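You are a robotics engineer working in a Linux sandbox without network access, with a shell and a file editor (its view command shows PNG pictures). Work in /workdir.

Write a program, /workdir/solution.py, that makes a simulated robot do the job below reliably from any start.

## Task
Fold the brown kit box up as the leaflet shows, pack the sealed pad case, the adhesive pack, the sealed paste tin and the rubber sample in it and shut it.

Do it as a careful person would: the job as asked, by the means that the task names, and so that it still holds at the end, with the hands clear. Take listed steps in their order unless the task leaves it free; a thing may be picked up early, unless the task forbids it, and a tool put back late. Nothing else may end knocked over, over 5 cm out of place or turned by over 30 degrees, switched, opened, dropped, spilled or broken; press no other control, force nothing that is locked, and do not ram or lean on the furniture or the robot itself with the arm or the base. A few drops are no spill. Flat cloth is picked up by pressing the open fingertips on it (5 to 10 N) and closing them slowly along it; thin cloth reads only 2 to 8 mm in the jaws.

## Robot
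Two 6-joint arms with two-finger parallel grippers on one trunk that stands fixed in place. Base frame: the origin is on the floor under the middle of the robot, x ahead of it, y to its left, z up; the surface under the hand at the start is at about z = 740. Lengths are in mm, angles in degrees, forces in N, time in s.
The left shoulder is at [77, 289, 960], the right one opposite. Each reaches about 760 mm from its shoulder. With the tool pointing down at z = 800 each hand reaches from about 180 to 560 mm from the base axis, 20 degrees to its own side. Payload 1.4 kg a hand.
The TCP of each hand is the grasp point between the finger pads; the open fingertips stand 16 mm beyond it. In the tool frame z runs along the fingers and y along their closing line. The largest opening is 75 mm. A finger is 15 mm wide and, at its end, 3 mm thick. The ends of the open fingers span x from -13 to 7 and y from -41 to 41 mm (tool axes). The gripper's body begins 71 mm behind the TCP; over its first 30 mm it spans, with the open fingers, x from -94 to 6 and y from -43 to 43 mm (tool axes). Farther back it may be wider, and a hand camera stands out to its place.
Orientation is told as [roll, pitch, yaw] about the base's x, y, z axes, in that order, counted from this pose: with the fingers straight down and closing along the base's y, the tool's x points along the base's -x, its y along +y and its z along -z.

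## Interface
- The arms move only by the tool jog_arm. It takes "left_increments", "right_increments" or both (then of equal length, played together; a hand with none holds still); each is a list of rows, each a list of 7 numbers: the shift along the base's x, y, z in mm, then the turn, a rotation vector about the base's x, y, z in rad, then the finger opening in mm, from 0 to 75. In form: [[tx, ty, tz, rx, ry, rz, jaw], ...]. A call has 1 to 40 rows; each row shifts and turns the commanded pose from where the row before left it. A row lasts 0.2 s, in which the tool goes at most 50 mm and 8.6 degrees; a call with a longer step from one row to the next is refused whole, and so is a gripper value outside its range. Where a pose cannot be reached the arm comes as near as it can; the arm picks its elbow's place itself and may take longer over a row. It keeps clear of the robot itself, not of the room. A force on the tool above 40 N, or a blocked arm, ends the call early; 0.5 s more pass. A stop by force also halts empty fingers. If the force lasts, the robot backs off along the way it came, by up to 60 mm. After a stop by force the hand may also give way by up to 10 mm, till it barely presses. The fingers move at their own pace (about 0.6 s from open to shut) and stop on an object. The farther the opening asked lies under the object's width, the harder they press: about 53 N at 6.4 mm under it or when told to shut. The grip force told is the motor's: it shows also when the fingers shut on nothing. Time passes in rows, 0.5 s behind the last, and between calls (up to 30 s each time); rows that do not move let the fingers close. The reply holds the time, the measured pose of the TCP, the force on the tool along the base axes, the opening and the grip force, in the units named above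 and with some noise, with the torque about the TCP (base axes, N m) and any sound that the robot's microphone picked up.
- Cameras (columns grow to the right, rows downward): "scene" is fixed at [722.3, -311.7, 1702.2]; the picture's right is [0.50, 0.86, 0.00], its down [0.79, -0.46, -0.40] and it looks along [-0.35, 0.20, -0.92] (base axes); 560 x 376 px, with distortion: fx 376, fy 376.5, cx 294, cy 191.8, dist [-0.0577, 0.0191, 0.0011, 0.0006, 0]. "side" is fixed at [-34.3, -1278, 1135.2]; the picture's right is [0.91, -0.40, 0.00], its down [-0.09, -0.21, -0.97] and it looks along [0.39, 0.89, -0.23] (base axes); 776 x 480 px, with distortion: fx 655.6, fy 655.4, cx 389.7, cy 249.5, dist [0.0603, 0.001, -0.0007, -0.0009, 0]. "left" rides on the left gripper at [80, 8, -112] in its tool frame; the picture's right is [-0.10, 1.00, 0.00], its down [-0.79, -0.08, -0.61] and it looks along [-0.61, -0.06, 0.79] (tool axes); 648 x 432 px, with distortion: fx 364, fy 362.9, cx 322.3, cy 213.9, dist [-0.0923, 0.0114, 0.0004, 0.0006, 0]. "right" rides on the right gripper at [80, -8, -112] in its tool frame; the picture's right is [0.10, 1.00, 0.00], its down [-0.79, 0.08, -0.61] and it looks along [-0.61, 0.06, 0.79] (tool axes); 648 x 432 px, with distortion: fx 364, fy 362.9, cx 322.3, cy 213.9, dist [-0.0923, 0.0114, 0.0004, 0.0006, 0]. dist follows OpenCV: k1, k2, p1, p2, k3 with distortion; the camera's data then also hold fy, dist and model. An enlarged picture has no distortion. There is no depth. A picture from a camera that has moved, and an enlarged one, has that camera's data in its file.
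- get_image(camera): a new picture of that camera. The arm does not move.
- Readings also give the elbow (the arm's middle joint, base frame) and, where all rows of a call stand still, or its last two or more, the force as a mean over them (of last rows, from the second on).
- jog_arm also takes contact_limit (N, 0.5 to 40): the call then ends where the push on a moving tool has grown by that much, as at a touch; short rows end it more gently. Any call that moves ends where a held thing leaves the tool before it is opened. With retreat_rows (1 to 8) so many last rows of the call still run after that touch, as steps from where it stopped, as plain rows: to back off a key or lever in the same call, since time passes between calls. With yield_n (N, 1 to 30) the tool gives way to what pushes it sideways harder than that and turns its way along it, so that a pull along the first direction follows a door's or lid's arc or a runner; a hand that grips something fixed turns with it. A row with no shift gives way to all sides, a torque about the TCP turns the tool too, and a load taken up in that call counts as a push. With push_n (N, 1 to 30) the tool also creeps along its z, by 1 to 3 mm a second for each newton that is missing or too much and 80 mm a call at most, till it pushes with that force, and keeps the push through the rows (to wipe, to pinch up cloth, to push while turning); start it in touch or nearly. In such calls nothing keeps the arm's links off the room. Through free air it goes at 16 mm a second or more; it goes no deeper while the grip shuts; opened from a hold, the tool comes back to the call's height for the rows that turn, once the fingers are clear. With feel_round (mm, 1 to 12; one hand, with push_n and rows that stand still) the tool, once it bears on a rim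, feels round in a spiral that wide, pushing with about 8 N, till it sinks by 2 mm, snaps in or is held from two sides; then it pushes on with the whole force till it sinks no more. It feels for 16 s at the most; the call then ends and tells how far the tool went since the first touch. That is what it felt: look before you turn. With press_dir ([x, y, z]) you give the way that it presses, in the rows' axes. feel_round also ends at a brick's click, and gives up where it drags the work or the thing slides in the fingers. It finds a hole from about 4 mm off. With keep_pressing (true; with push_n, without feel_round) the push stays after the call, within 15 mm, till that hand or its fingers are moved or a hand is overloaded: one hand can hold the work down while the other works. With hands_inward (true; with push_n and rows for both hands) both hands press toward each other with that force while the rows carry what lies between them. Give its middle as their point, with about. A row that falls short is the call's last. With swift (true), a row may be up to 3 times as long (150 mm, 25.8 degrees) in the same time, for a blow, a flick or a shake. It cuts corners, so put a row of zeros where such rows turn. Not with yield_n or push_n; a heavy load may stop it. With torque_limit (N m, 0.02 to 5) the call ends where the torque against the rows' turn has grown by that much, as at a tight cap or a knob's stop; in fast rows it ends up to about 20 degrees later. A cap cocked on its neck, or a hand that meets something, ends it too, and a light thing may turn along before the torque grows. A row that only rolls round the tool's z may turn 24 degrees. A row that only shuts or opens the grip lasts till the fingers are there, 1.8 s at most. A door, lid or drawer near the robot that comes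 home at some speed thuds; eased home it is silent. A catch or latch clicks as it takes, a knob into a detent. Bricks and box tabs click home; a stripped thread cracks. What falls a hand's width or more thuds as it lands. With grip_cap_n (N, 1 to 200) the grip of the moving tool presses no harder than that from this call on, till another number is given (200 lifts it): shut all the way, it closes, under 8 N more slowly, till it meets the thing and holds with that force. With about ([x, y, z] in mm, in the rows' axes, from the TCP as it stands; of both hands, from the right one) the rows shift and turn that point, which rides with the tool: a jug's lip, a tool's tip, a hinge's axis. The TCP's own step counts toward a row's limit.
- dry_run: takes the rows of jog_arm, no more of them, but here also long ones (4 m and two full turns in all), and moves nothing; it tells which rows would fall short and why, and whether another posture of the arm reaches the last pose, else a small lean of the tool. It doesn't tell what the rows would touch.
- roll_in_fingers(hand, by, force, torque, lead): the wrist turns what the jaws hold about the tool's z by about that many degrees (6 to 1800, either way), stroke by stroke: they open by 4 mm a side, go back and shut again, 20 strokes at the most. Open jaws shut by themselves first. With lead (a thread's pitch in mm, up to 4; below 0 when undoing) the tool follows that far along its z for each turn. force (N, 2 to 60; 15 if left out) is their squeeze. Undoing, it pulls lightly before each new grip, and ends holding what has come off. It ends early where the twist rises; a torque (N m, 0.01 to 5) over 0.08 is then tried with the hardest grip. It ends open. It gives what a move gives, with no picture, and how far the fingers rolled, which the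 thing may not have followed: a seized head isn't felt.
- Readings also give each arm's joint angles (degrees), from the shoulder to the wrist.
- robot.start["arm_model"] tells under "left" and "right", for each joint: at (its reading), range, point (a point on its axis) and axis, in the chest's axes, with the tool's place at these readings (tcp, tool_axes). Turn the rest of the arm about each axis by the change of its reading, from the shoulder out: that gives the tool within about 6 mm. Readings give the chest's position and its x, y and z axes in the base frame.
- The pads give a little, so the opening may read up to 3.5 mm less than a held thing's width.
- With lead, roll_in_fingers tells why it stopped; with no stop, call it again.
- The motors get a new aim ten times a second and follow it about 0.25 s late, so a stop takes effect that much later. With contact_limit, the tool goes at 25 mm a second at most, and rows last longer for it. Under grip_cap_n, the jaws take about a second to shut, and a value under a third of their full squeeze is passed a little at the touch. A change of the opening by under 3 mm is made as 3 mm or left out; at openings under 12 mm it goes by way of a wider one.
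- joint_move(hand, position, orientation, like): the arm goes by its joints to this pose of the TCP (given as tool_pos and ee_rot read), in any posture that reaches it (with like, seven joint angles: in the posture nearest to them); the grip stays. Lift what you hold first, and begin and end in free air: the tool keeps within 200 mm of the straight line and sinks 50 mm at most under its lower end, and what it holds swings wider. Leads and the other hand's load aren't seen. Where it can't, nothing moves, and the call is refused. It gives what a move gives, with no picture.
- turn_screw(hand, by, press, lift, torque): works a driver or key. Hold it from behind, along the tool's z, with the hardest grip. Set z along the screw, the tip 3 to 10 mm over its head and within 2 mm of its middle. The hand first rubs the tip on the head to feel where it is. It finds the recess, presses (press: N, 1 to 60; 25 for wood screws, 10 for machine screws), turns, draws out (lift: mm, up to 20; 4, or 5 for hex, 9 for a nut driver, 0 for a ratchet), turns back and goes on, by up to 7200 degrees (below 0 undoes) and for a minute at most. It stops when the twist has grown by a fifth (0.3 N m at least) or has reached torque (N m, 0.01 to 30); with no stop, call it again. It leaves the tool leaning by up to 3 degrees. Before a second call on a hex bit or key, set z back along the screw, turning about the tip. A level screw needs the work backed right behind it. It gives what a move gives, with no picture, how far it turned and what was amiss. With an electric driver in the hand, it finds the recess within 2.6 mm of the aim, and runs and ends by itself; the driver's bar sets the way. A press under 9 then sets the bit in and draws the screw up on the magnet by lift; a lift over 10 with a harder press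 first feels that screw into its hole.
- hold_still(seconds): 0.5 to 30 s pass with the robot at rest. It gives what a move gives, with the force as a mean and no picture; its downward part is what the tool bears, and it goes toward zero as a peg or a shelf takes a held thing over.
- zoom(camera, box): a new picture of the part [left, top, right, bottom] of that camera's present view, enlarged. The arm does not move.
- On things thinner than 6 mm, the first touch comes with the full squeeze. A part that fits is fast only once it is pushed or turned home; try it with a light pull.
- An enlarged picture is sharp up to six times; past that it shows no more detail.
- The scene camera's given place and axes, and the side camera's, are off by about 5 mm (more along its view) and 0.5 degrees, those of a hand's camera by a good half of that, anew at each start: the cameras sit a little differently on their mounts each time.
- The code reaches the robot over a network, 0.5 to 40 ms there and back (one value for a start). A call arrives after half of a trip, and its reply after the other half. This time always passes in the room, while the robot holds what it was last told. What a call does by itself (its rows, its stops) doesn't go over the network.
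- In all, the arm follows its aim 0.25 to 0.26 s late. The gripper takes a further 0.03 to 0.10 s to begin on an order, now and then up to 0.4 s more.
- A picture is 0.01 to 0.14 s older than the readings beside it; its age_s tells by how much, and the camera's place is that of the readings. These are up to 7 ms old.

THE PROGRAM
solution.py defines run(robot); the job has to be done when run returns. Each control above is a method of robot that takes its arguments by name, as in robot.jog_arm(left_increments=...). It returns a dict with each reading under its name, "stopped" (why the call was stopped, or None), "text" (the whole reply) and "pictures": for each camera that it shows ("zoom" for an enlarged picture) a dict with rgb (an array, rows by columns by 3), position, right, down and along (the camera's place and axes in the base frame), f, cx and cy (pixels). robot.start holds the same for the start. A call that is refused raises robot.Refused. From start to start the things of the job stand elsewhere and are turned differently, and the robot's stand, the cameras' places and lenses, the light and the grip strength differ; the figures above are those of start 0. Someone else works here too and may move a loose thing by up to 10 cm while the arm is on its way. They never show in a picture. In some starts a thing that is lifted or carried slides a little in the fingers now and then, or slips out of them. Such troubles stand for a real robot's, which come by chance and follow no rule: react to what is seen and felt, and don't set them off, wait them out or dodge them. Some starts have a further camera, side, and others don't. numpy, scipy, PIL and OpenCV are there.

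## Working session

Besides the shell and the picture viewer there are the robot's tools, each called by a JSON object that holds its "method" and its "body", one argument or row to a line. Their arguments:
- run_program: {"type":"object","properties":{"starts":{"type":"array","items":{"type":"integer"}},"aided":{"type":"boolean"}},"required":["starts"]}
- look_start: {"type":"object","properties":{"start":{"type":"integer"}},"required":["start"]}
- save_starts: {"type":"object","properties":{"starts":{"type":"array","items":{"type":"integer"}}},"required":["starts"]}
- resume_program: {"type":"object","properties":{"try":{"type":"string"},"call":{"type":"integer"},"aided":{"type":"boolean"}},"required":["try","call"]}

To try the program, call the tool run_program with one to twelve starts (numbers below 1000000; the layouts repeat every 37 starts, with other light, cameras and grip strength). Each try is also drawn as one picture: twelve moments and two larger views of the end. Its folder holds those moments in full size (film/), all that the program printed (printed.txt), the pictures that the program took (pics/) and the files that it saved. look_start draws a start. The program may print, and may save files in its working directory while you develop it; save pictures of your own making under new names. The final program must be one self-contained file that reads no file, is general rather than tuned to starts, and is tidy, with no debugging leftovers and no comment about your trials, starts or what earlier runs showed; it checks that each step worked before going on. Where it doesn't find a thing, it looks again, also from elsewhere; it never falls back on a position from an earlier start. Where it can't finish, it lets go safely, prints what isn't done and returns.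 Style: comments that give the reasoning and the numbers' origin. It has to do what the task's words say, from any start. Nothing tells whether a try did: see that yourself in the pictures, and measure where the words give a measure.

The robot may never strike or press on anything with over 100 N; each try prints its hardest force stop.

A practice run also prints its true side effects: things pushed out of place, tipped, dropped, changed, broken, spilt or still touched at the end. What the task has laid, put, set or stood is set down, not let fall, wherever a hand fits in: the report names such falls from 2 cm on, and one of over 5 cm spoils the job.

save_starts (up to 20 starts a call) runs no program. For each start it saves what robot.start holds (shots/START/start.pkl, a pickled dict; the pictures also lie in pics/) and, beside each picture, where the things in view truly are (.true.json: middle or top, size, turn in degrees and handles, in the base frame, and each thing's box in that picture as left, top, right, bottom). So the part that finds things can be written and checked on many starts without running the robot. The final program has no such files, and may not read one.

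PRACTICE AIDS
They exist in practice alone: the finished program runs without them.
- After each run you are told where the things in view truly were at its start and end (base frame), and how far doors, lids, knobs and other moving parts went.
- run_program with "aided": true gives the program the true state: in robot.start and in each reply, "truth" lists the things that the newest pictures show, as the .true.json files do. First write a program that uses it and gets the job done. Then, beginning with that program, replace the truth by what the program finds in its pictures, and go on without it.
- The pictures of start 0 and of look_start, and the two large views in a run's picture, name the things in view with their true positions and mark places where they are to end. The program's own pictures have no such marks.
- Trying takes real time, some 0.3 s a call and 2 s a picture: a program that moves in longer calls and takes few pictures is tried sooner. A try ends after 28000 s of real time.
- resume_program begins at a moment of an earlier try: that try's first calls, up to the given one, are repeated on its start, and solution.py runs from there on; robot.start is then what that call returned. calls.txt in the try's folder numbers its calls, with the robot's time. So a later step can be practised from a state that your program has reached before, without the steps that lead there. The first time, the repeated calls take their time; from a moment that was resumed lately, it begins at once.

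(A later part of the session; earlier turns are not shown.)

```bash
cd /workdir; ls; wc -l src/*.py; cat b3.sh; ls dev
```

```text
b2.sh
b3.sh
build.sh
dev
old
pics
runs
shots
solution.py
src
start0
   186 src/1_kin.py
   101 src/2_box.py
   199 src/3_plan.py
   292 src/4a_see.py
    99 src/4b_things.py
   277 src/5_ctl.py
   102 src/6_job.py
   353 src/7_pinch.py
   110 src/8_ears.py
   243 src/9_front.py
   208 src/9b_lid.py
   359 src/9c_pack.py
    46 src/9z_run.py
  2575 total
# b3.sh exp run:ck ...   embeds several checkpoints; the harness picks the one that matches the resumed moment
cd /workdir; cat src/[0-9]*.py dev/dbg2.py dev/$1.py > solution.py; shift
python3 - "$@" >> solution.py <<'P'
import zlib,base64,glob,sys
L=[base64.b64encode(zlib.compress(open(sorted(glob.glob('runs/%s*'%a.split(':')[0]),key=len)[0]+'/ck_%s.pkl'%a.split(':')[1],'rb').read())).decode() for a in sys.argv[1:]]
print('CK=%r'%(L or None))
P
python3 -c "import ast;ast.parse(open('solution.py').read())"
bench.pkl
cal1.py
cal2.py
cal3.py
ctl.py
d1.py
dbg.py
dbg2.py
dry.py
dryall.sh
e1.py
e10.py
e11.py
e12.py
e2.py
e3.py
e4.py
e5.py
e6.py
e7.py
e8.py
e9.py
ed.py
est.py
f1.py
fdiag.py
front_wedge.py
furn.py
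g1.py
g2.py
g3.py
g4.py
h1.py
h2.py
h3.py
k1.py
k2.py
k3.py
kin.py
lg.sh
lib0.py
mont.py
off.py
ortho.py
pics.py
s1.py
tl.py
vis.py
x1.py
x10.py
x11.py
x12.py
x13.py
x2.py
x3.py
x4.py
x5.py
x6.py
x7.py
x8.py
x9.py
y1.py
y2.py
y3.py
y4.py
y5.py
y6.py
y7.py
y8.py
z1.py
z2.py
z3.py
z4.py
z5.py
z6.py
z7.py
z8.py
zz.py
```

```bash
cd /workdir; cat src/2_box.py src/3_plan.py
```

```text
# ---------------------------------------------------------------- the box
# Box frame: origin on the table under the floor's middle, u across the blank (away from the robot),
# v along it toward the front wall. The outline was measured in pictures of the flat blank.

Panel = namedtuple('Panel', 'parent pivot axis outline')
CARD = 3.
FLOOR = TABLE + CARD


def make_panels():
    def both(half):
        return half + [(-u, v) for u, v in half[::-1]]

    panels = {
        'floor': (None, (0, 0), (1, 0), both([(91.5, -86.5), (91.5, 86.5)])),
        'front': ('floor', (0, 86.5), (1, 0), both([(92.7, 86.5), (92.7, 139.5)])),
        'top': ('front', (0, 139.5), (1, 0), both([(88.9, 139.5), (88.5, 146.3)])),
        'inner': ('top', (0, 146.3), (1, 0),
                  both([(88.5, 146.3), (85.7, 196.7), (67.5, 196.7), (65.7, 199.5), (35, 199.5), (33.2, 196.7)])),
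        'back': ('floor', (0, -86.5), (-1, 0), both([(91.7, -139.8), (91.7, -86.5)])),
        'lid': ('back', (0, -139.8), (-1, 0), both([(88, -302.8), (88, -139.8)])),
        'flap': ('lid', (0, -302.8), (-1, 0), both([(70.6, -347.8), (82.2, -302.8)])),
    }
    wall = [(91.5, -83.5), (144.3, -83.5), (144.3, 83.5), (91.5, 83.5)]
    ear = [(94.8, 83.3), (142.5, 83.3), (142.5, 122.7), (132.4, 142.7), (94.8, 142.7)]
    wing = [(88, -296.3), (131.8, -279), (131.8, -195.5), (123.5, -178), (114.3, -163.5), (105, -154),
            (96, -147.5), (88, -146.5)]
    for name, s in (('near', -1), ('far', 1)):
        def mirrored(outline, t=1):
            return [(s * u, t * v) for u, v in outline][::s * t]

        panels[name] = ('floor', (s * 91.5, 0), (0, -s), mirrored(wall))
        panels[name + ' front ear'] = (name, (s * 118.6, 83.3), (1, 0), mirrored(ear))
        panels[name + ' back ear'] = (name, (s * 118.6, -83.3), (-1, 0), mirrored(ear, -1))
        panels[name + ' wing'] = ('lid', (s * 87, -237), (0, -s), mirrored(wing))
    return {name: Panel(parent, np.array([*pivot, CARD / 2]), np.array([*axis, 0.]), np.array(outline, float))
            for name, (parent, pivot, axis, outline) in panels.items()}


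PANELS = make_panels()
HINGES = list(PANELS)[1:]
SLOTS = [np.array([(s * 32, 77.4), (s * 32, 82), (s * 68.7, 82), (s * 68.7, 77.4)][::s]) for s in (1, -1)]


def half_planes(outline):
    hull = cv2.convexHull(outline.astype(np.float32))[:, 0].astype(float)
    edge = np.roll(hull, -1, 0) - hull
    normal = np.c_[edge[:, 1], -edge[:, 0]] / norm(edge)[:, None]
    return normal, dot(normal, hull)


BOUNDS = {name: half_planes(panel.outline) for name, panel in PANELS.items()}


class Box:
    """Where the box is (x, y, yaw), how far each crease is folded, and how far it is tipped over its front edge."""

    def __init__(self, pose, angles=None, tilt=0.):
        self.pose, self.tilt = np.array(pose, float), tilt
        self.angles = dict.fromkeys(HINGES, 0.) | (angles or {})
        level = turn(self.pose[2] * UP)
        self.axes = level @ turn(-tilt * EX) if tilt else level
        self.origin = np.array([*self.pose[:2], TABLE]) + 88 * (level - self.axes)[:, 1]

    def point(self, *uvz):
        return self.origin + self.axes @ uvz

    def local(self, points):
        return (points - self.origin) @ self.axes

    def folded(self, angles):
        return Box(self.pose, self.angles | angles, self.tilt)

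    def frames(self):
        """For each panel the turn and shift that take its points from the flat blank to the base frame."""
        frames = {'floor': (self.axes, self.origin)}
        for name in HINGES:
            parent, pivot, axis, _ = PANELS[name]
            Rp, tp = frames[parent]
            R = Rp @ turn(np.asarray(self.angles[name], float)[..., None] * axis)
            frames[name] = R, tp + Rp @ pivot - R @ pivot
        return frames

    def crease(self, name):
        """Middle of a crease, and its axis."""
        parent, pivot, axis, _ = PANELS[name]
        R, t = self.frames()[parent]
        return t + R @ pivot, R @ axis

    def distances(self, points):
        """For each panel, how far the points (poses x points x 3) are from it, at least."""
        out = {}
        for name, (R, t) in self.frames().items():
            flat = (points - t[..., None, :]) @ R
            normal, offset = BOUNDS[name]
            beside = (flat[..., :2] @ normal.T - offset).max(-1)
            above = np.abs(flat[..., 2] - CARD / 2) - CARD / 2
            out[name] = np.hypot(np.maximum(beside, 0), np.maximum(above, 0))
        return out


# ---------------------------------------------------------------- room for the arms

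# A key pose of a hand: tip, tool axes, finger opening, and the force and moment that it exerts.
# `folds` names the creases that this move changes, with their angles at this key.
Key = namedtuple('Key', 'p R jaw wrench folds', defaults=(np.zeros(6), {}))


def wrench_at(force, lever=np.zeros(3)):
    return np.r_[force, cross(lever, force)]


def finger_balls():
    """A finger is a flat wedge: straight on the camera's side, sloping at 45 degrees on the other."""
    balls = []
    for depth in (1.3, 6, 11, 16, 22, 28, 35, 43, 52, 64):
        r = np.interp(depth, [0, 28, 52, 64], [2.5, 7.5, 18, 24]) / 2
        back = np.interp(depth, [0, 28, 52, 64], [-7, -33, -57, -88]) + 1.4 * r
        balls += [(x, r, -depth, r) for x in np.linspace(back, 6 - r, int((6 - r - back) / max(1.6 * r, 7)) + 2)]
    return np.array(balls)


FINGER = finger_balls()
FINGERS = 2 * len(FINGER)
PALM = np.array([(x, y, -91, 14) for x in (-6, -31, -56, -81) for y in (-31, 0, 31)]
                + [(-44, 0, z, 30) for z in (-121, -151, -182, -196)]
                + [(82, 0, -131, 22), (50, 0, -134, 10), (20, 0, -134, 10)])
RADII = np.r_[FINGER[:, 3], FINGER[:, 3], PALM[:, 3], 34, 34, 34, 36, 36, np.full(8, 36)]


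def arm_balls(hand, q, jaw):
    """Centres of the balls that fill the fingers, the hand and the forearm; and the joints' points."""
    p, R, P, A = fk(hand, q)
    finger = FINGER[:, :3] + jaw[:, None, None] / 2 * EY
    own = np.concatenate([finger, finger * [1, -1, 1], np.broadcast_to(PALM[:, :3], (len(q), len(PALM), 3))], 1)
    links = [P[:, 4] - 30 * A[:, 4], P[:, 4] - 58 * A[:, 4], (P[:, 4] + P[:, 3]) / 2 - 45 * A[:, 4],
             P[:, 3] - 12 * A[:, 3], P[:, 3] + 12 * A[:, 3]]
    links += [P[:, 3] + (P[:, 2] - P[:, 3]) * t for t in np.linspace(.12, 1, 8)]
    return np.concatenate([p[:, None] + own @ np.swapaxes(R, 1, 2), np.stack(links, 1)], 1), P


# The robot's own guard is coarser than that: it keeps the two wrists' joints 150 mm apart, and the
# arms 42 mm ahead of the platform under the trunk (both found with dry_run).
GUARD_RADII = np.r_[72, 72, np.full(6, 53), 50]


def guard_balls(balls, P):
    fore = [P[:, 3] + (P[:, 2] - P[:, 3]) * t for t in np.linspace(.2, 1, 6)]
    return np.stack([P[:, 4], P[:, 3], *fore, balls[:, FINGERS + 16]], 1)


def platform_gap(balls):
    out = np.stack([balls[..., 0] - 192, np.abs(balls[..., 1]) - 424, np.abs(balls[..., 2] - 825) - 45], -1)
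    return norm(np.maximum(out, 0)) + np.minimum(out.max(-1), 0) - RADII


def least_gap(one, other, radii):
    """Between two arms' balls, each at several poses. Only balls near the other arm's are paired."""
    def near(own, to):
        keep = ((own > to.min((0, 1)) - 180) & (own < to.max((0, 1)) + 180)).all(-1)
        return own[keep], np.broadcast_to(radii, keep.shape)[keep]

    (a, a_radii), (b, b_radii) = near(one, other), near(other, one)
    return ((cdist(a, b) - b_radii).min(1, initial=np.inf) - a_radii).min(initial=np.inf)


def beyond(gap, wanted):
    """The room past what is wanted. Less than that counts as a tight fit, down to -4 for no gap at all."""
    return min(gap, 0) + max(gap - wanted, 4 * (max(gap, 0) / wanted - 1))


def between(keys, step, step_turn, step_force=np.inf):
    """The keys with poses put in between, as one Key of arrays. The first key is left out."""
    p, R, jaw, wrench = (np.array([key[i] for key in keys], float) for i in range(4))
    spin = turn_of(R[1:] @ np.swapaxes(R[:-1], 1, 2))
    counts = np.ceil(np.max([norm(np.diff(p, axis=0)) / step, norm(spin) / step_turn,
                             norm(np.diff(wrench[:, :3], axis=0)) / step_force], 0) + 1e-6).astype(int)
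    i = np.repeat(np.arange(len(counts)), counts)
    t = np.concatenate([np.arange(1, n + 1) / n for n in counts])

    def blend(values):
        return (values[i].T * (1 - t) + values[i + 1].T * t).T

    names = {name for key in keys for name in key.folds}
    folds = {name: blend(np.array([key.folds.get(name, np.nan) for key in keys])) for name in names}
    return Key(blend(p), turn(spin[i] * t[:, None]) @ R[i], blend(jaw), blend(wrench), folds)


# The x of the bench's front edge and of the leaflet's foot, the y beyond which the tube rack stands,
# and the y at which the leaflet ends.
Bench = namedtuple('Bench', 'edge back right end')


class Room:
    """What is known of the bench, and how well a move fits in it."""

    def __init__(self, arms):
        self.arms = arms
        self.box = self.bench = None
        self.things = {}
        self.why = {}
        self.random, self.unrest = np.random.default_rng(0), 0.

    def parked(self, hand):
        return self.arms[hand].shape(PARK[hand])

    def outside(self):
        return [thing for thing in self.things.values() if not thing.packed]

    def box_is(self, box):
        """What is packed goes along with the box."""
        for name, thing in self.things.items():
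            if thing.packed:
                self.things[name] = thing.riding(self.box, box)
        self.box = box

    def clutter_gap(self, balls):
        """The leaflet leans back from its foot and is 330 mm tall; the rack is 135 mm tall."""
        x, y, z = np.moveaxis(balls - TABLE * UP, -1, 0)
        leaflet = np.max([(self.bench.back - x) * cos(12) + z * sin(12), z - 330, y - self.bench.end], 0)
        rack = np.maximum(y - self.bench.right, z - 135)
        gap = np.minimum(leaflet, rack)
        for thing in self.things.values():
            gap = np.minimum(gap, thing.distance(balls))
        return gap - RADII

    def margin(self, hand, keys, touch=(), need=-np.inf, other=None, box=None):
        """The least room (mm; a joint's degree counts as 2) along the keys. The fingers may touch the
        panels named. The check stops as soon as the room is under `need`."""
        arm, path = self.arms[hand], between([keys[0], *keys], 15, 12)
        q, slack = link_angles(hand, path.p, path.R, arm.cal)
        aim = q + give(hand, q + arm.cal[:6], path.wrench)
        return self.margin_of_joints(hand, q, aim, path, touch, need, other, box, slack)

    def margin_of_joints(self, hand, q, aim, path, touch=(), need=-np.inf, other=None, box=None, slack=np.inf):
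        arm, box = self.arms[hand], box or self.box
        both = np.concatenate([q, aim])
        # With the elbow nearly straight, the joints' friction alone reads as the 40 N that end a move.
        why = self.why = {'reach': (np.min(slack) - 16) / 3, 'joints': 2 * np.minimum(both - Q_LOW, Q_HIGH - both).min() - 5}
        if min(why.values()) < need:
            return min(why.values())
        aimed, P = arm_balls(hand, aim, path.jaw)
        why['platform'] = beyond(platform_gap(aimed).min() + 2, 10)
        why['strain'] = 112 - norm(fk(hand, aim)[0] - fk(hand, q)[0]).max()    # more counts as a blocked arm
        balls = arm.placed(arm_balls(hand, q + arm.cal[:6], path.jaw)[0])
        height = balls[..., 2] - RADII - TABLE
        why['table'] = height[:, FINGERS:].min() - 6
        why['clutter'] = self.clutter_gap(balls).min()
        if min(why.values()) < need:
            return min(why.values())
        other_balls, other_guard = other or self.arms[OTHER[hand]].shape()
        why['guard'] = beyond(least_gap(guard_balls(aimed, P), other_guard, GUARD_RADII), 20)    # the aim also leads by the joints' friction
        if why['guard'] < need:
            return why['guard']
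        why['arm'] = least_gap(balls, other_balls, RADII) - 10
        folds = {name: np.where(np.isnan(a), box.angles[name], a) for name, a in path.folds.items()}
        for name, distance in box.folded(folds).distances(balls).items():
            gap = distance - RADII
            why[name] = gap[:, FINGERS:].min() - 4 if name in touch else min(gap[:, FINGERS:].min() - 4, 2 * gap.min() - 4)
        return min(why.values())

    def places(self):
        """(cost, pose) to which the box could be slid: well on the bench, clear of leaflet and rack, and as far
        to the left as the things there allow, or part of that way. Fingers need room between walls and things."""
        def leftmost(x, yaw):
            apart = (things[:, None] - rims[rims[:, 1] > 0] @ turn(yaw * UP).T).reshape(-1, 3)
            return min(apart[np.abs(apart[:, 0] - x) < 10, 1].min(initial=np.inf) - 5, self.bench.right + 500)

        frames, now = Box([0, 0, 0], self.box.angles).frames(), self.box.pose
        rims = [MARK_PLACE[MARK_PANEL == i] @ R.T + t for i, (R, t) in enumerate(frames.values())]
        rims = np.concatenate(rims + [[(u, 136, 0) for u in range(-130, 131, 13)]])
        things = np.concatenate([thing.rim() for thing in self.outside()] + [np.full((1, 3), 1e4)])
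        overlap = max(now[1] - leftmost(*now[::2]), 0)
        for yaw in [yaw for yaw in (0, -12, 10, -24) if abs(yaw - now[2]) > 3] + [now[2]]:
            rim = rims @ turn(yaw * UP).T
            nearest, farthest = max(self.bench.edge + 50 - 70 * min(sin(yaw), 0), 320), self.bench.back - 6 - rim[:, 0].max()
            right = self.bench.right - 10 - rim[:, 1].min()
            for x in np.linspace(nearest, farthest, max(int(farthest - nearest) // 20 + 2, 0)):
                lefts = [leftmost(*on_way) for on_way in np.linspace(now[::2], [x, yaw], 9)]
                for y in {min(max(y, right), lefts[-1]) for y in np.arange(lefts[-1], right - 50, -50)}:
                    pose = np.array([x, y, yaw])
                    way = norm((pose - now) * [1, 1, 2])
                    if y > right - 15 and min(y, now[1]) <= min(lefts) + overlap + 3 and way > 12:
                        yield way / 50 + abs(yaw) / 6 + max(right - y, 0) / 4, pose

    def best(self, options, margin_of, floor=-np.inf, enough=8.):
        """Of (cost, choice) the choice with most room less its cost, and that score, if it is over `floor`.
        Room beyond `enough` is no gain; the model is a little stout, so 4 mm less than none will do.
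        The more has gone wrong, the more the costs are shaken, so that other ways get their turn."""
        options = [(cost + self.unrest * self.random.random(), choice) for cost, choice in options]
        chosen, score = None, floor
        for cost, choice in sorted(options, key=lambda option: option[0]):
            if enough - cost <= score:
                break
            margin = margin_of(choice, max(min(score + cost, (score + cost) / 4), -4))
            if margin > -4 and min(margin, 4 * margin, enough) - cost > score:
                chosen, score = choice, min(margin, 4 * margin, enough) - cost
        return chosen, score
```

```bash
cd /workdir; cat src/7_pinch.py
```

```text
# ---------------------------------------------------------------- folding with one hand
# A crease keeps 0.55 of what it was bent beyond 11 degrees, and 0.65 if it is held there for 6 s. So each
# panel is lifted a little, then stood up, and then bent far past the upright.

SIDES = 'near', 'far'
DEPTH = {'near': 52.8, 'far': 52.8, 'near wing': 44.8, 'far wing': 44.8, 'flap': 45., 'top': 60.}
SPAN = {'near': (0, -60, 60), 'far': (0, -60, 60), 'flap': (0, -55, 55), 'near wing': (0, -30, 30), 'far wing': (0, -30, 30),
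        'top': (-50, 50)}    # the inner wall is taken by a tab
# The side walls and the wings have to stay square, and the flap well short of it,
# since its spring against the front wall is all that keeps the lid shut.
GOAL = {'near': 149, 'far': 149, 'near wing': 168, 'far wing': 168, 'flap': 92}
PRESS = 19.    # as much as the arm gives at full stretch without counting as blocked
LIFTED = 12.5    # from this angle on an edge stands high enough for a fingertip to get a hold
LEVEL = -3.    # this roll puts the outer fingertip on the bench while the inner one is on the card


def spring_back(angle):
    return .65 * max(angle - 11, 0)


def crease_moment(angle):
    """What a crease as long as a side wall's asks for: 3.5 N mm for each degree that it would spring back."""
    return 3.5 * (angle - spring_back(angle))


class Pinch:
    """A hand astride a crease. Places are (outward, up) from the crease. The inner fingertip,
    the anchor, pins the card; a roll of the hand lifts the outer one."""

    inset, press, clearance = 7., PRESS, 11.
    rolls = 40, 34, 28, 22

    def __init__(self, box, name, hand, along, flip, roll):
        origin, self.axis = box.crease(name)
        self.origin = (origin + along * self.axis) * [1, 1, 0] + (TABLE + CARD / 2) * UP
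        self.out = cross(UP, self.axis)
        self.name, self.hand, self.flip, self.roll = name, hand, flip, roll
        self.depth, self.start = DEPTH[name], max(box.angles[name], 0)
        self.touch = name, PANELS[name].parent, 'floor', 'inner', name + ' front ear', name + ' back ear'

    def span(self, roll, inset, angle):
        """The opening at which the outer finger just touches the panel."""
        if angle - roll <= 90:
            return inset * cos(roll) + self.depth * cos(angle - roll) + CARD / 2 * (sin(angle - roll) - sin(roll))
        return (inset * sin(angle) + CARD / 2 * (1 - cos(angle))) / sin(angle - roll)

    def key(self, roll, anchor, gap, angle, press=0., moment=0., jaw=None):
        """`press` bears on the anchor, and `moment` turns about it as the fold does."""
        closing = cos(roll) * self.out + sin(roll) * UP
        y, z = self.flip * closing, sin(roll) * self.out - cos(roll) * UP
        p = self.origin + anchor[0] * self.out + anchor[1] * UP + gap / 2 * closing
        wrench = wrench_at(-press * UP, -gap / 2 * closing) + np.r_[0, 0, 0, moment * self.axis]
        return Key(p, np.stack([cross(y, z), y, z], 1), gap if jaw is None else jaw, wrench, {self.name: angle})

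    def landing(self):
        """Hover, come close, touch and press. On a flat panel the outer fingertip takes a share of the
        push at first, so that it is sure to reach the bench."""
        wide = min(75, self.span(LEVEL, self.inset, self.start) + self.clearance)
        stages = ((25 + self.depth * sin(self.start), 0, 0), (4, 0, 0), (-2, 1, .5), (0, .6 * self.press, .3), (0, self.press, .12))
        return [self.key(LEVEL, (-self.inset, CARD / 2 + height), wide, self.start, press, -share * press * wide * (self.start < 20))
                for height, press, share in stages]

    def leaving(self, roll, inset, angle):
        return [self.key(turned, (-inset, CARD / 2 + height), 75, angle, press)
                for turned, height, press in ((roll, 0, 3), (roll / 2, 8, 0), (0, 22 + self.depth * sin(angle), 0))]

    def keys(self):
        return self.landing() + self.folding()


class Lift(Pinch):
    """The pad catches a flat panel's cut edge by only a millimetre, and creeps off it within seconds.
    With the anchor right on the crease the opening stays the same, so the roll can be quick."""

    inset, squeeze = 3., 13

    def folding(self):
        gap = self.span(LEVEL, 0, self.start)
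        return [self.key(roll, (0, CARD / 2), gap, self.start + roll - LEVEL, self.press - max(roll, 0) / 7,
                         2 * (roll - LEVEL) if roll > LEVEL else -.12 * self.press * gap, gap - 1.4)
                for roll in np.linspace(LEVEL, self.roll, 5)]

    def work(self, rig):
        arm, keys = rig.arms[self.hand], self.folding()
        arm.jaw = 0
        rig.move(self.hand, [keys[0]._replace(jaw=0)], 3, rest=5, grip_cap_n=self.squeeze)
        arm.jaw = arm.gap - .8
        keys = [key._replace(jaw=arm.jaw) for key in keys]
        rig.belief.folded(self.name, max(self.start, 10), 7)
        rig.move(self.hand, keys[1:], 14, rest=2, grip_cap_n=200)
        rig.move(self.hand, keys[2:3], 10)
        rig.move(self.hand, self.leaving(self.roll / 2, 3, 18))


class Climb(Pinch):
    """Once the edge stands 10 mm high, it sticks on the outer pad as the fingers shut, and the inner
    fingertip slides up the panel's face: the panel ends upright between the pads. Rolled further, it
    bends with the bench holding the rest of the blank down."""

    press = 10.
    rolls = 59, 56, 52, 46, 40, 34, 28, 22

    def __init__(self, box, name, hand, along, flip, roll):
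        super().__init__(box, name, hand, along, flip, min(roll, GOAL[name] - 90))

    def landing(self):
        """A panel that stands already needs no anchor."""
        if self.start < 45:
            return super().landing()
        return [self.key(0, (self.depth * cos(self.start) / 2 - 30, self.depth * sin(self.start) + above), 60, self.start)
                for above in (25, -15, -15)]

    def on_face(self, angle, radius, side):
        return np.array([cos(angle), sin(angle)]) * radius + side * CARD / 2 * np.array([sin(angle), -cos(angle)])

    def clamped(self, roll, radius, press):
        """From 135 degrees on a side wall's ears bear on the blank and bend back, at 30 N mm a degree."""
        angle = 90 + roll
        ears = 30 * max(angle - 135, 0) * (self.name in SIDES)
        press += ears / 60
        return self.key(roll, self.on_face(angle, radius, -1), CARD, angle, press,
                        crease_moment(angle) * (press > 0) + ears - press * radius * sin(roll), 0)

    def folding(self, radius=32.):
        return [self.clamped(roll, radius, 3) for roll in np.linspace(0, self.roll, 5)]

    def work(self, rig):
        arm = rig.arms[self.hand]
        rig.belief.folded(self.name, (self.start + 45) / 2, 20)
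        arm.jaw = 0
        if arm.wrench.any():
            rig.move(self.hand, [self.key(-2, (-1, CARD / 2), 24, self.start, self.press, jaw=0)], rest=2)
        else:
            rig.move(self.hand, [self.clamped(0, self.depth - 15, 0)], 4, rest=3)
        for _ in range(2):    # the edge has carried the hand up, and does so further as the push eases
            radius = (arm.pose()[0] - self.origin) @ UP
            rig.move(self.hand, [self.clamped(-2, radius, 3)], 8)
        if not 1 < arm.gap < 4:
            raise Stopped(f'the {self.name} panel was not caught')
        if radius < 22:    # too deep for the hand to roll far
            rig.move(self.hand, [self.clamped(0, height, 0)._replace(jaw=16) for height in (radius, 32)], 6)
            arm.jaw = 0
            rig.move(self.hand, [self.clamped(0, 32, 0)], rest=3)
        radius = (arm.pose()[0] - self.origin) @ UP
        hoped, upright = spring_back(90 + self.roll), self.clamped(0, radius, 0)
        rig.belief.folded(self.name, hoped - 15, 15)
        rig.move(self.hand, self.folding(radius), 8)
        rig.wait(6)
        rig.belief.folded(self.name, hoped, 4)
        if self.name in SIDES and self.roll > 50:
            for ear in self.touch[-2:]:
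                rig.belief.folded(ear, 100 - 2 * self.roll, 7)
        rig.move(self.hand, [self.clamped(self.roll / 2, radius, 3), upright], 10)
        out = upright.p + self.depth * cos(hoped) / 2 * self.out
        rig.move(self.hand, [Key(out, upright.R, 60)], 6, rest=1)
        rig.move(self.hand, [Key(out + (75 - radius) * UP, upright.R, 60)])


class Flatten(Pinch):
    """Where the wrist cannot roll far enough, the outer fingertip carries a standing panel over toward the
    anchor, keeping to one spot on it. A tilted fingertip holds with a friction of only 0.3, so the arm
    pushes inward as well, as hard as the bench's friction (also 0.3) takes."""

    inset, press = 52., 18.
    rolls = 40, 35, 30

    def folding(self):
        keys, radius = [], self.inset * sin(self.roll)
        for angle in np.linspace(self.start, GOAL[self.name], 9):
            out = self.inset + radius * cos(angle) + CARD / 2 * sin(angle)
            up = radius * sin(angle) - CARD / 2 * (1 + cos(angle))
            roll = atan(up, out)
            gap = np.hypot(out, up) if angle - roll > 90 else min(75, self.span(roll, self.inset, angle))
            push = min(crease_moment(angle), 4 * (angle - self.start)) / radius
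            key = self.key(roll, (-self.inset, CARD / 2), gap, angle, self.press, push * (radius + self.inset * cos(angle)))
            inward = wrench_at(-min(push * sin(angle), .32 * self.press) * self.out, -self.flip * gap / 2 * key.R[:, 1])
            keys.append(key._replace(wrench=key.wrench + inward))
        return keys

    def work(self, rig):
        keys, hoped = self.folding(), spring_back(GOAL[self.name])
        rig.belief.folded(self.name, (self.start + hoped) / 2, 12)
        for key in keys:
            rig.move(self.hand, [key], 8)
        rig.wait(6)
        rig.move(self.hand, keys[:1:-1], 8)
        rig.move(self.hand, self.leaving(self.roll * .6, self.inset, hoped))


def plan_pinch(room, box, floor, name, enough=0.):
    """The best (kind, hand, along, flip, roll). Once a panel stands, only what takes it to `enough` will do."""
    def margin_of(grip, need):
        pinch = grip[0](box, name, *grip[1:])
        return min(pinch.origin[0] - room.bench.edge - 6,
                   room.margin(pinch.hand, pinch.keys(), pinch.touch, need, box=box, other=room.parked(OTHER[pinch.hand])))

    angle = box.angles[name]
    if angle < LIFTED:
        ways = [((Lift.rolls[0] - roll) ** 2 / 27, Lift, roll) for roll in Lift.rolls]
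    else:
        rolls = {min(roll, GOAL[name] - 90) for roll in Climb.rolls}
        ways = [((max(rolls) - roll) / 3, Climb, roll) for roll in rolls if angle < 50 or spring_back(90 + roll) >= enough]
        ways += [(3 + (Flatten.rolls[0] - roll) / 3, Flatten, roll) for roll in Flatten.rolls if angle >= 50 and 'wing' in name]
    return room.best([(cost + abs(along) / 50, (kind, hand, along, flip, roll)) for cost, kind, roll in ways
                      for hand, along, flip in product(HANDS if name == 'top' else ['right'], SPAN[name], (1, -1))], margin_of, floor)


def arrive(rig, hand, key):
    """Goes to a pose over the work and looks from there, which takes out what is left of the arm's
    error. False if the box no longer lies where the move was planned for."""
    planned = rig.room.box
    rig.park(OTHER[hand])
    rig.travel(hand, key, 1)
    return rig.look(hand) is not None and norm(rig.room.box.local(key.p) - planned.local(key.p)) < 15


def pinch(rig, name, kind, *grip):
    hand = grip[0]
    if arrive(rig, hand, kind(rig.room.box, name, *grip).landing()[0]):
        action = kind(rig.room.box, name, *grip)
        with rig.backing_off(hand):
            rig.move(hand, action.landing()[1:2], rest=1)
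            rig.settle(hand)
            rig.move(hand, action.landing()[2:], 4)
            action.work(rig)
        rig.belief.moved(9)
    inspect(rig, hand, name)


def wall_keys(box, name, along, flip, lean):
    """Over a standing wall, astride it, and shut on it. A wall that leans out is pulled upright."""
    origin, axis = box.crease(name)
    out = cross(UP, axis)
    R = turn(lean * out) @ np.stack([-flip * axis, flip * out, -UP], 1)
    p = origin + along * axis + 32 * UP
    return [Key(p + 12 * out + 45 * UP, R, 75), Key(p + 12 * out, R, 75), Key(p + 4 * out, R, 30), Key(p, R, 0)]


def pin_keys(box, u, v, spin, tilt, toward, jaw=0):
    """Over a spot of the flat blank, close to it, touching it, and pressing the fingertips on it."""
    p, R = box.point(u, v, CARD + 2 * sin(tilt)), box.axes @ tool(spin, tilt, toward)
    return [Key(p + 80 * UP, R, jaw), Key(p + 6 * UP, R, jaw)] + [Key(p, R, jaw, wrench_at(-push * UP)) for push in (1, 9)]


def slide_keys(box, name, *grip):
    return pin_keys(box, *grip) if name == 'floor' else wall_keys(box, name, *grip)


def slide_way(box, goal):
    """The box at the corners of an L: it is turned and pushed across where it is farthest from the things."""
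    corner = np.where([True, False, True], *((goal, box.pose) if goal[1] > box.pose[1] else (box.pose, goal)))
    return [box, Box(corner, box.angles), Box(goal, box.angles)]


def plan_shift(room, goal):
    """A grip on a standing wall. While there is none, the open fingertips drag the blank by its middle: the pads
    hold with a friction of 0.8, and the card on the bench with only 0.3. They cannot turn it, though."""
    def margin_of(grip, need):
        touch = grip[0], grip[0] + ' front ear', grip[0] + ' back ear', 'top', 'inner', 'back'
        return min(room.margin('right', slide_keys(box, *grip)[2 * (i == 1):], touch, need, box=box, other=room.parked('left'))
                   for i, box in enumerate(slide_way(room.box, goal)))

    walls = [name for name in SIDES if room.box.angles[name] > 50]
    grips = [(abs(grip[1]) / 50 + abs(grip[3]) / 5, grip) for grip in product(walls, (0, -50, 50), (1, -1), (0, 20, -20))]
    if not walls and abs(goal[2] - room.box.pose[2]) < 3:
        grips = [(abs(u) / 15 + abs(spin - 20) / 40 + tilt / 5, ('floor', u, -66, spin, tilt, spin, 70))
                 for u, spin, tilt in product((0, -30, 30), (20, 60, -30), (0, 15))]
    return room.best(grips, margin_of)[0]


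def shift(rig, goal, grip):
    """Slides the box, and sees where that leaves the things beside it. A wall is lifted by 5 mm for that, or
    card that overhangs the bench would catch on its edge."""
    room, arm, planned, by_wall = rig.room, rig.arms['right'], rig.room.box, grip[0] in SIDES
    if arrive(rig, 'right', slide_keys(planned, *grip)[0]):
        keys = slide_keys(room.box, *grip)
        with rig.backing_off('right'):
            rig.move('right', keys[1:2])
            rig.move('right', keys[2:], 4, rest=3)
            if not by_wall or 1 < arm.gap < 5:
                for box in slide_way(room.box, goal)[1:]:
                    start, keys = keys[3], slide_keys(box, *grip)
                    way = keys[3].p - start.p
                    rub = wrench_at(-.3 * start.wrench[2] * way / max(norm(way), 10))
                    rig.move('right', [key._replace(p=key.p + 5 * by_wall * UP, wrench=key.wrench + rub) for key in (start, keys[3])], 6)
                    rig.belief.moved(0, box.pose)
                if by_wall:
                    rig.move('right', keys[3:], 3)
                    rig.settle('right', 3)
            rig.move('right', keys[1:2], 6, rest=1, grip_cap_n=200)
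            rig.move('right', keys[:1])
        rig.belief.moved(12)
        if by_wall:
            rig.belief.folded(grip[0], planned.angles[grip[0]], 3)
    inspect(rig, 'right')
    spot(rig, rig.picture('scene'), [thing.name for thing in room.outside()])


def make_room(rig, planner, *task, good=-1.):
    """A plan for the task. If there is no good one, the box is first slid to where there is."""
    room = rig.room
    for _ in range(3):
        plan, score = planner(room, room.box, -np.inf, *task)
        move, score = None, score + 3
        if plan is not None and score - 3 > good:
            break
        for cost, pose in sorted(room.places(), key=lambda place: place[0]):
            there, gain = planner(room, Box(pose, room.box.angles), score + cost, *task)
            grip = there and plan_shift(room, pose)
            if grip:
                move, score = (pose, grip), gain - cost
                if gain > 1:
                    break
        if move is None:
            break
        shift(rig, *move)
        good = -12
    else:
        plan = planner(room, room.box, -np.inf, *task)[0]
    if plan is None:
        raise NoRoom(f'no room for the hands ({task[0]})')
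    return plan


def raise_panel(rig, name, enough):
    """Pinches a panel, in whichever way its angle allows, until it stays at the angle wanted."""
    for _ in range(8):
        if rig.room.box.angles[name] >= enough:
            return
        pinch(rig, name, *make_room(rig, plan_pinch, name, enough + 2))
    raise Trouble(f'the {name} panel does not stay up')


def raise_sides(rig):
    """The far wall has to stay square by itself, and the wrist only rolls that far while the near one still
    lies flat. For the near one it seldom does, so that one is held upright later."""
    raise_panel(rig, 'far', 85)
    raise_panel(rig, 'near', 63)
    raise_panel(rig, 'top', LIFTED)    # a start on the inner wall, for which the ears would be in the way later


def fold_wings(rig):
    """Wings and flap are creased while the lid still lies on the bench, which backs it."""
    room, wanted = rig.room, {'near wing': 85, 'far wing': 85, 'flap': 35}
    for _ in range(14):
        left = [name for name in wanted if room.box.angles[name] < wanted[name]]
        if not left:
            return
        name = max(left, key=lambda name: plan_pinch(room, room.box, -99, name, wanted[name])[1])
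        pinch(rig, name, *make_room(rig, plan_pinch, name, wanted[name]))
    raise Trouble('the wings or the flap do not stay folded')
```

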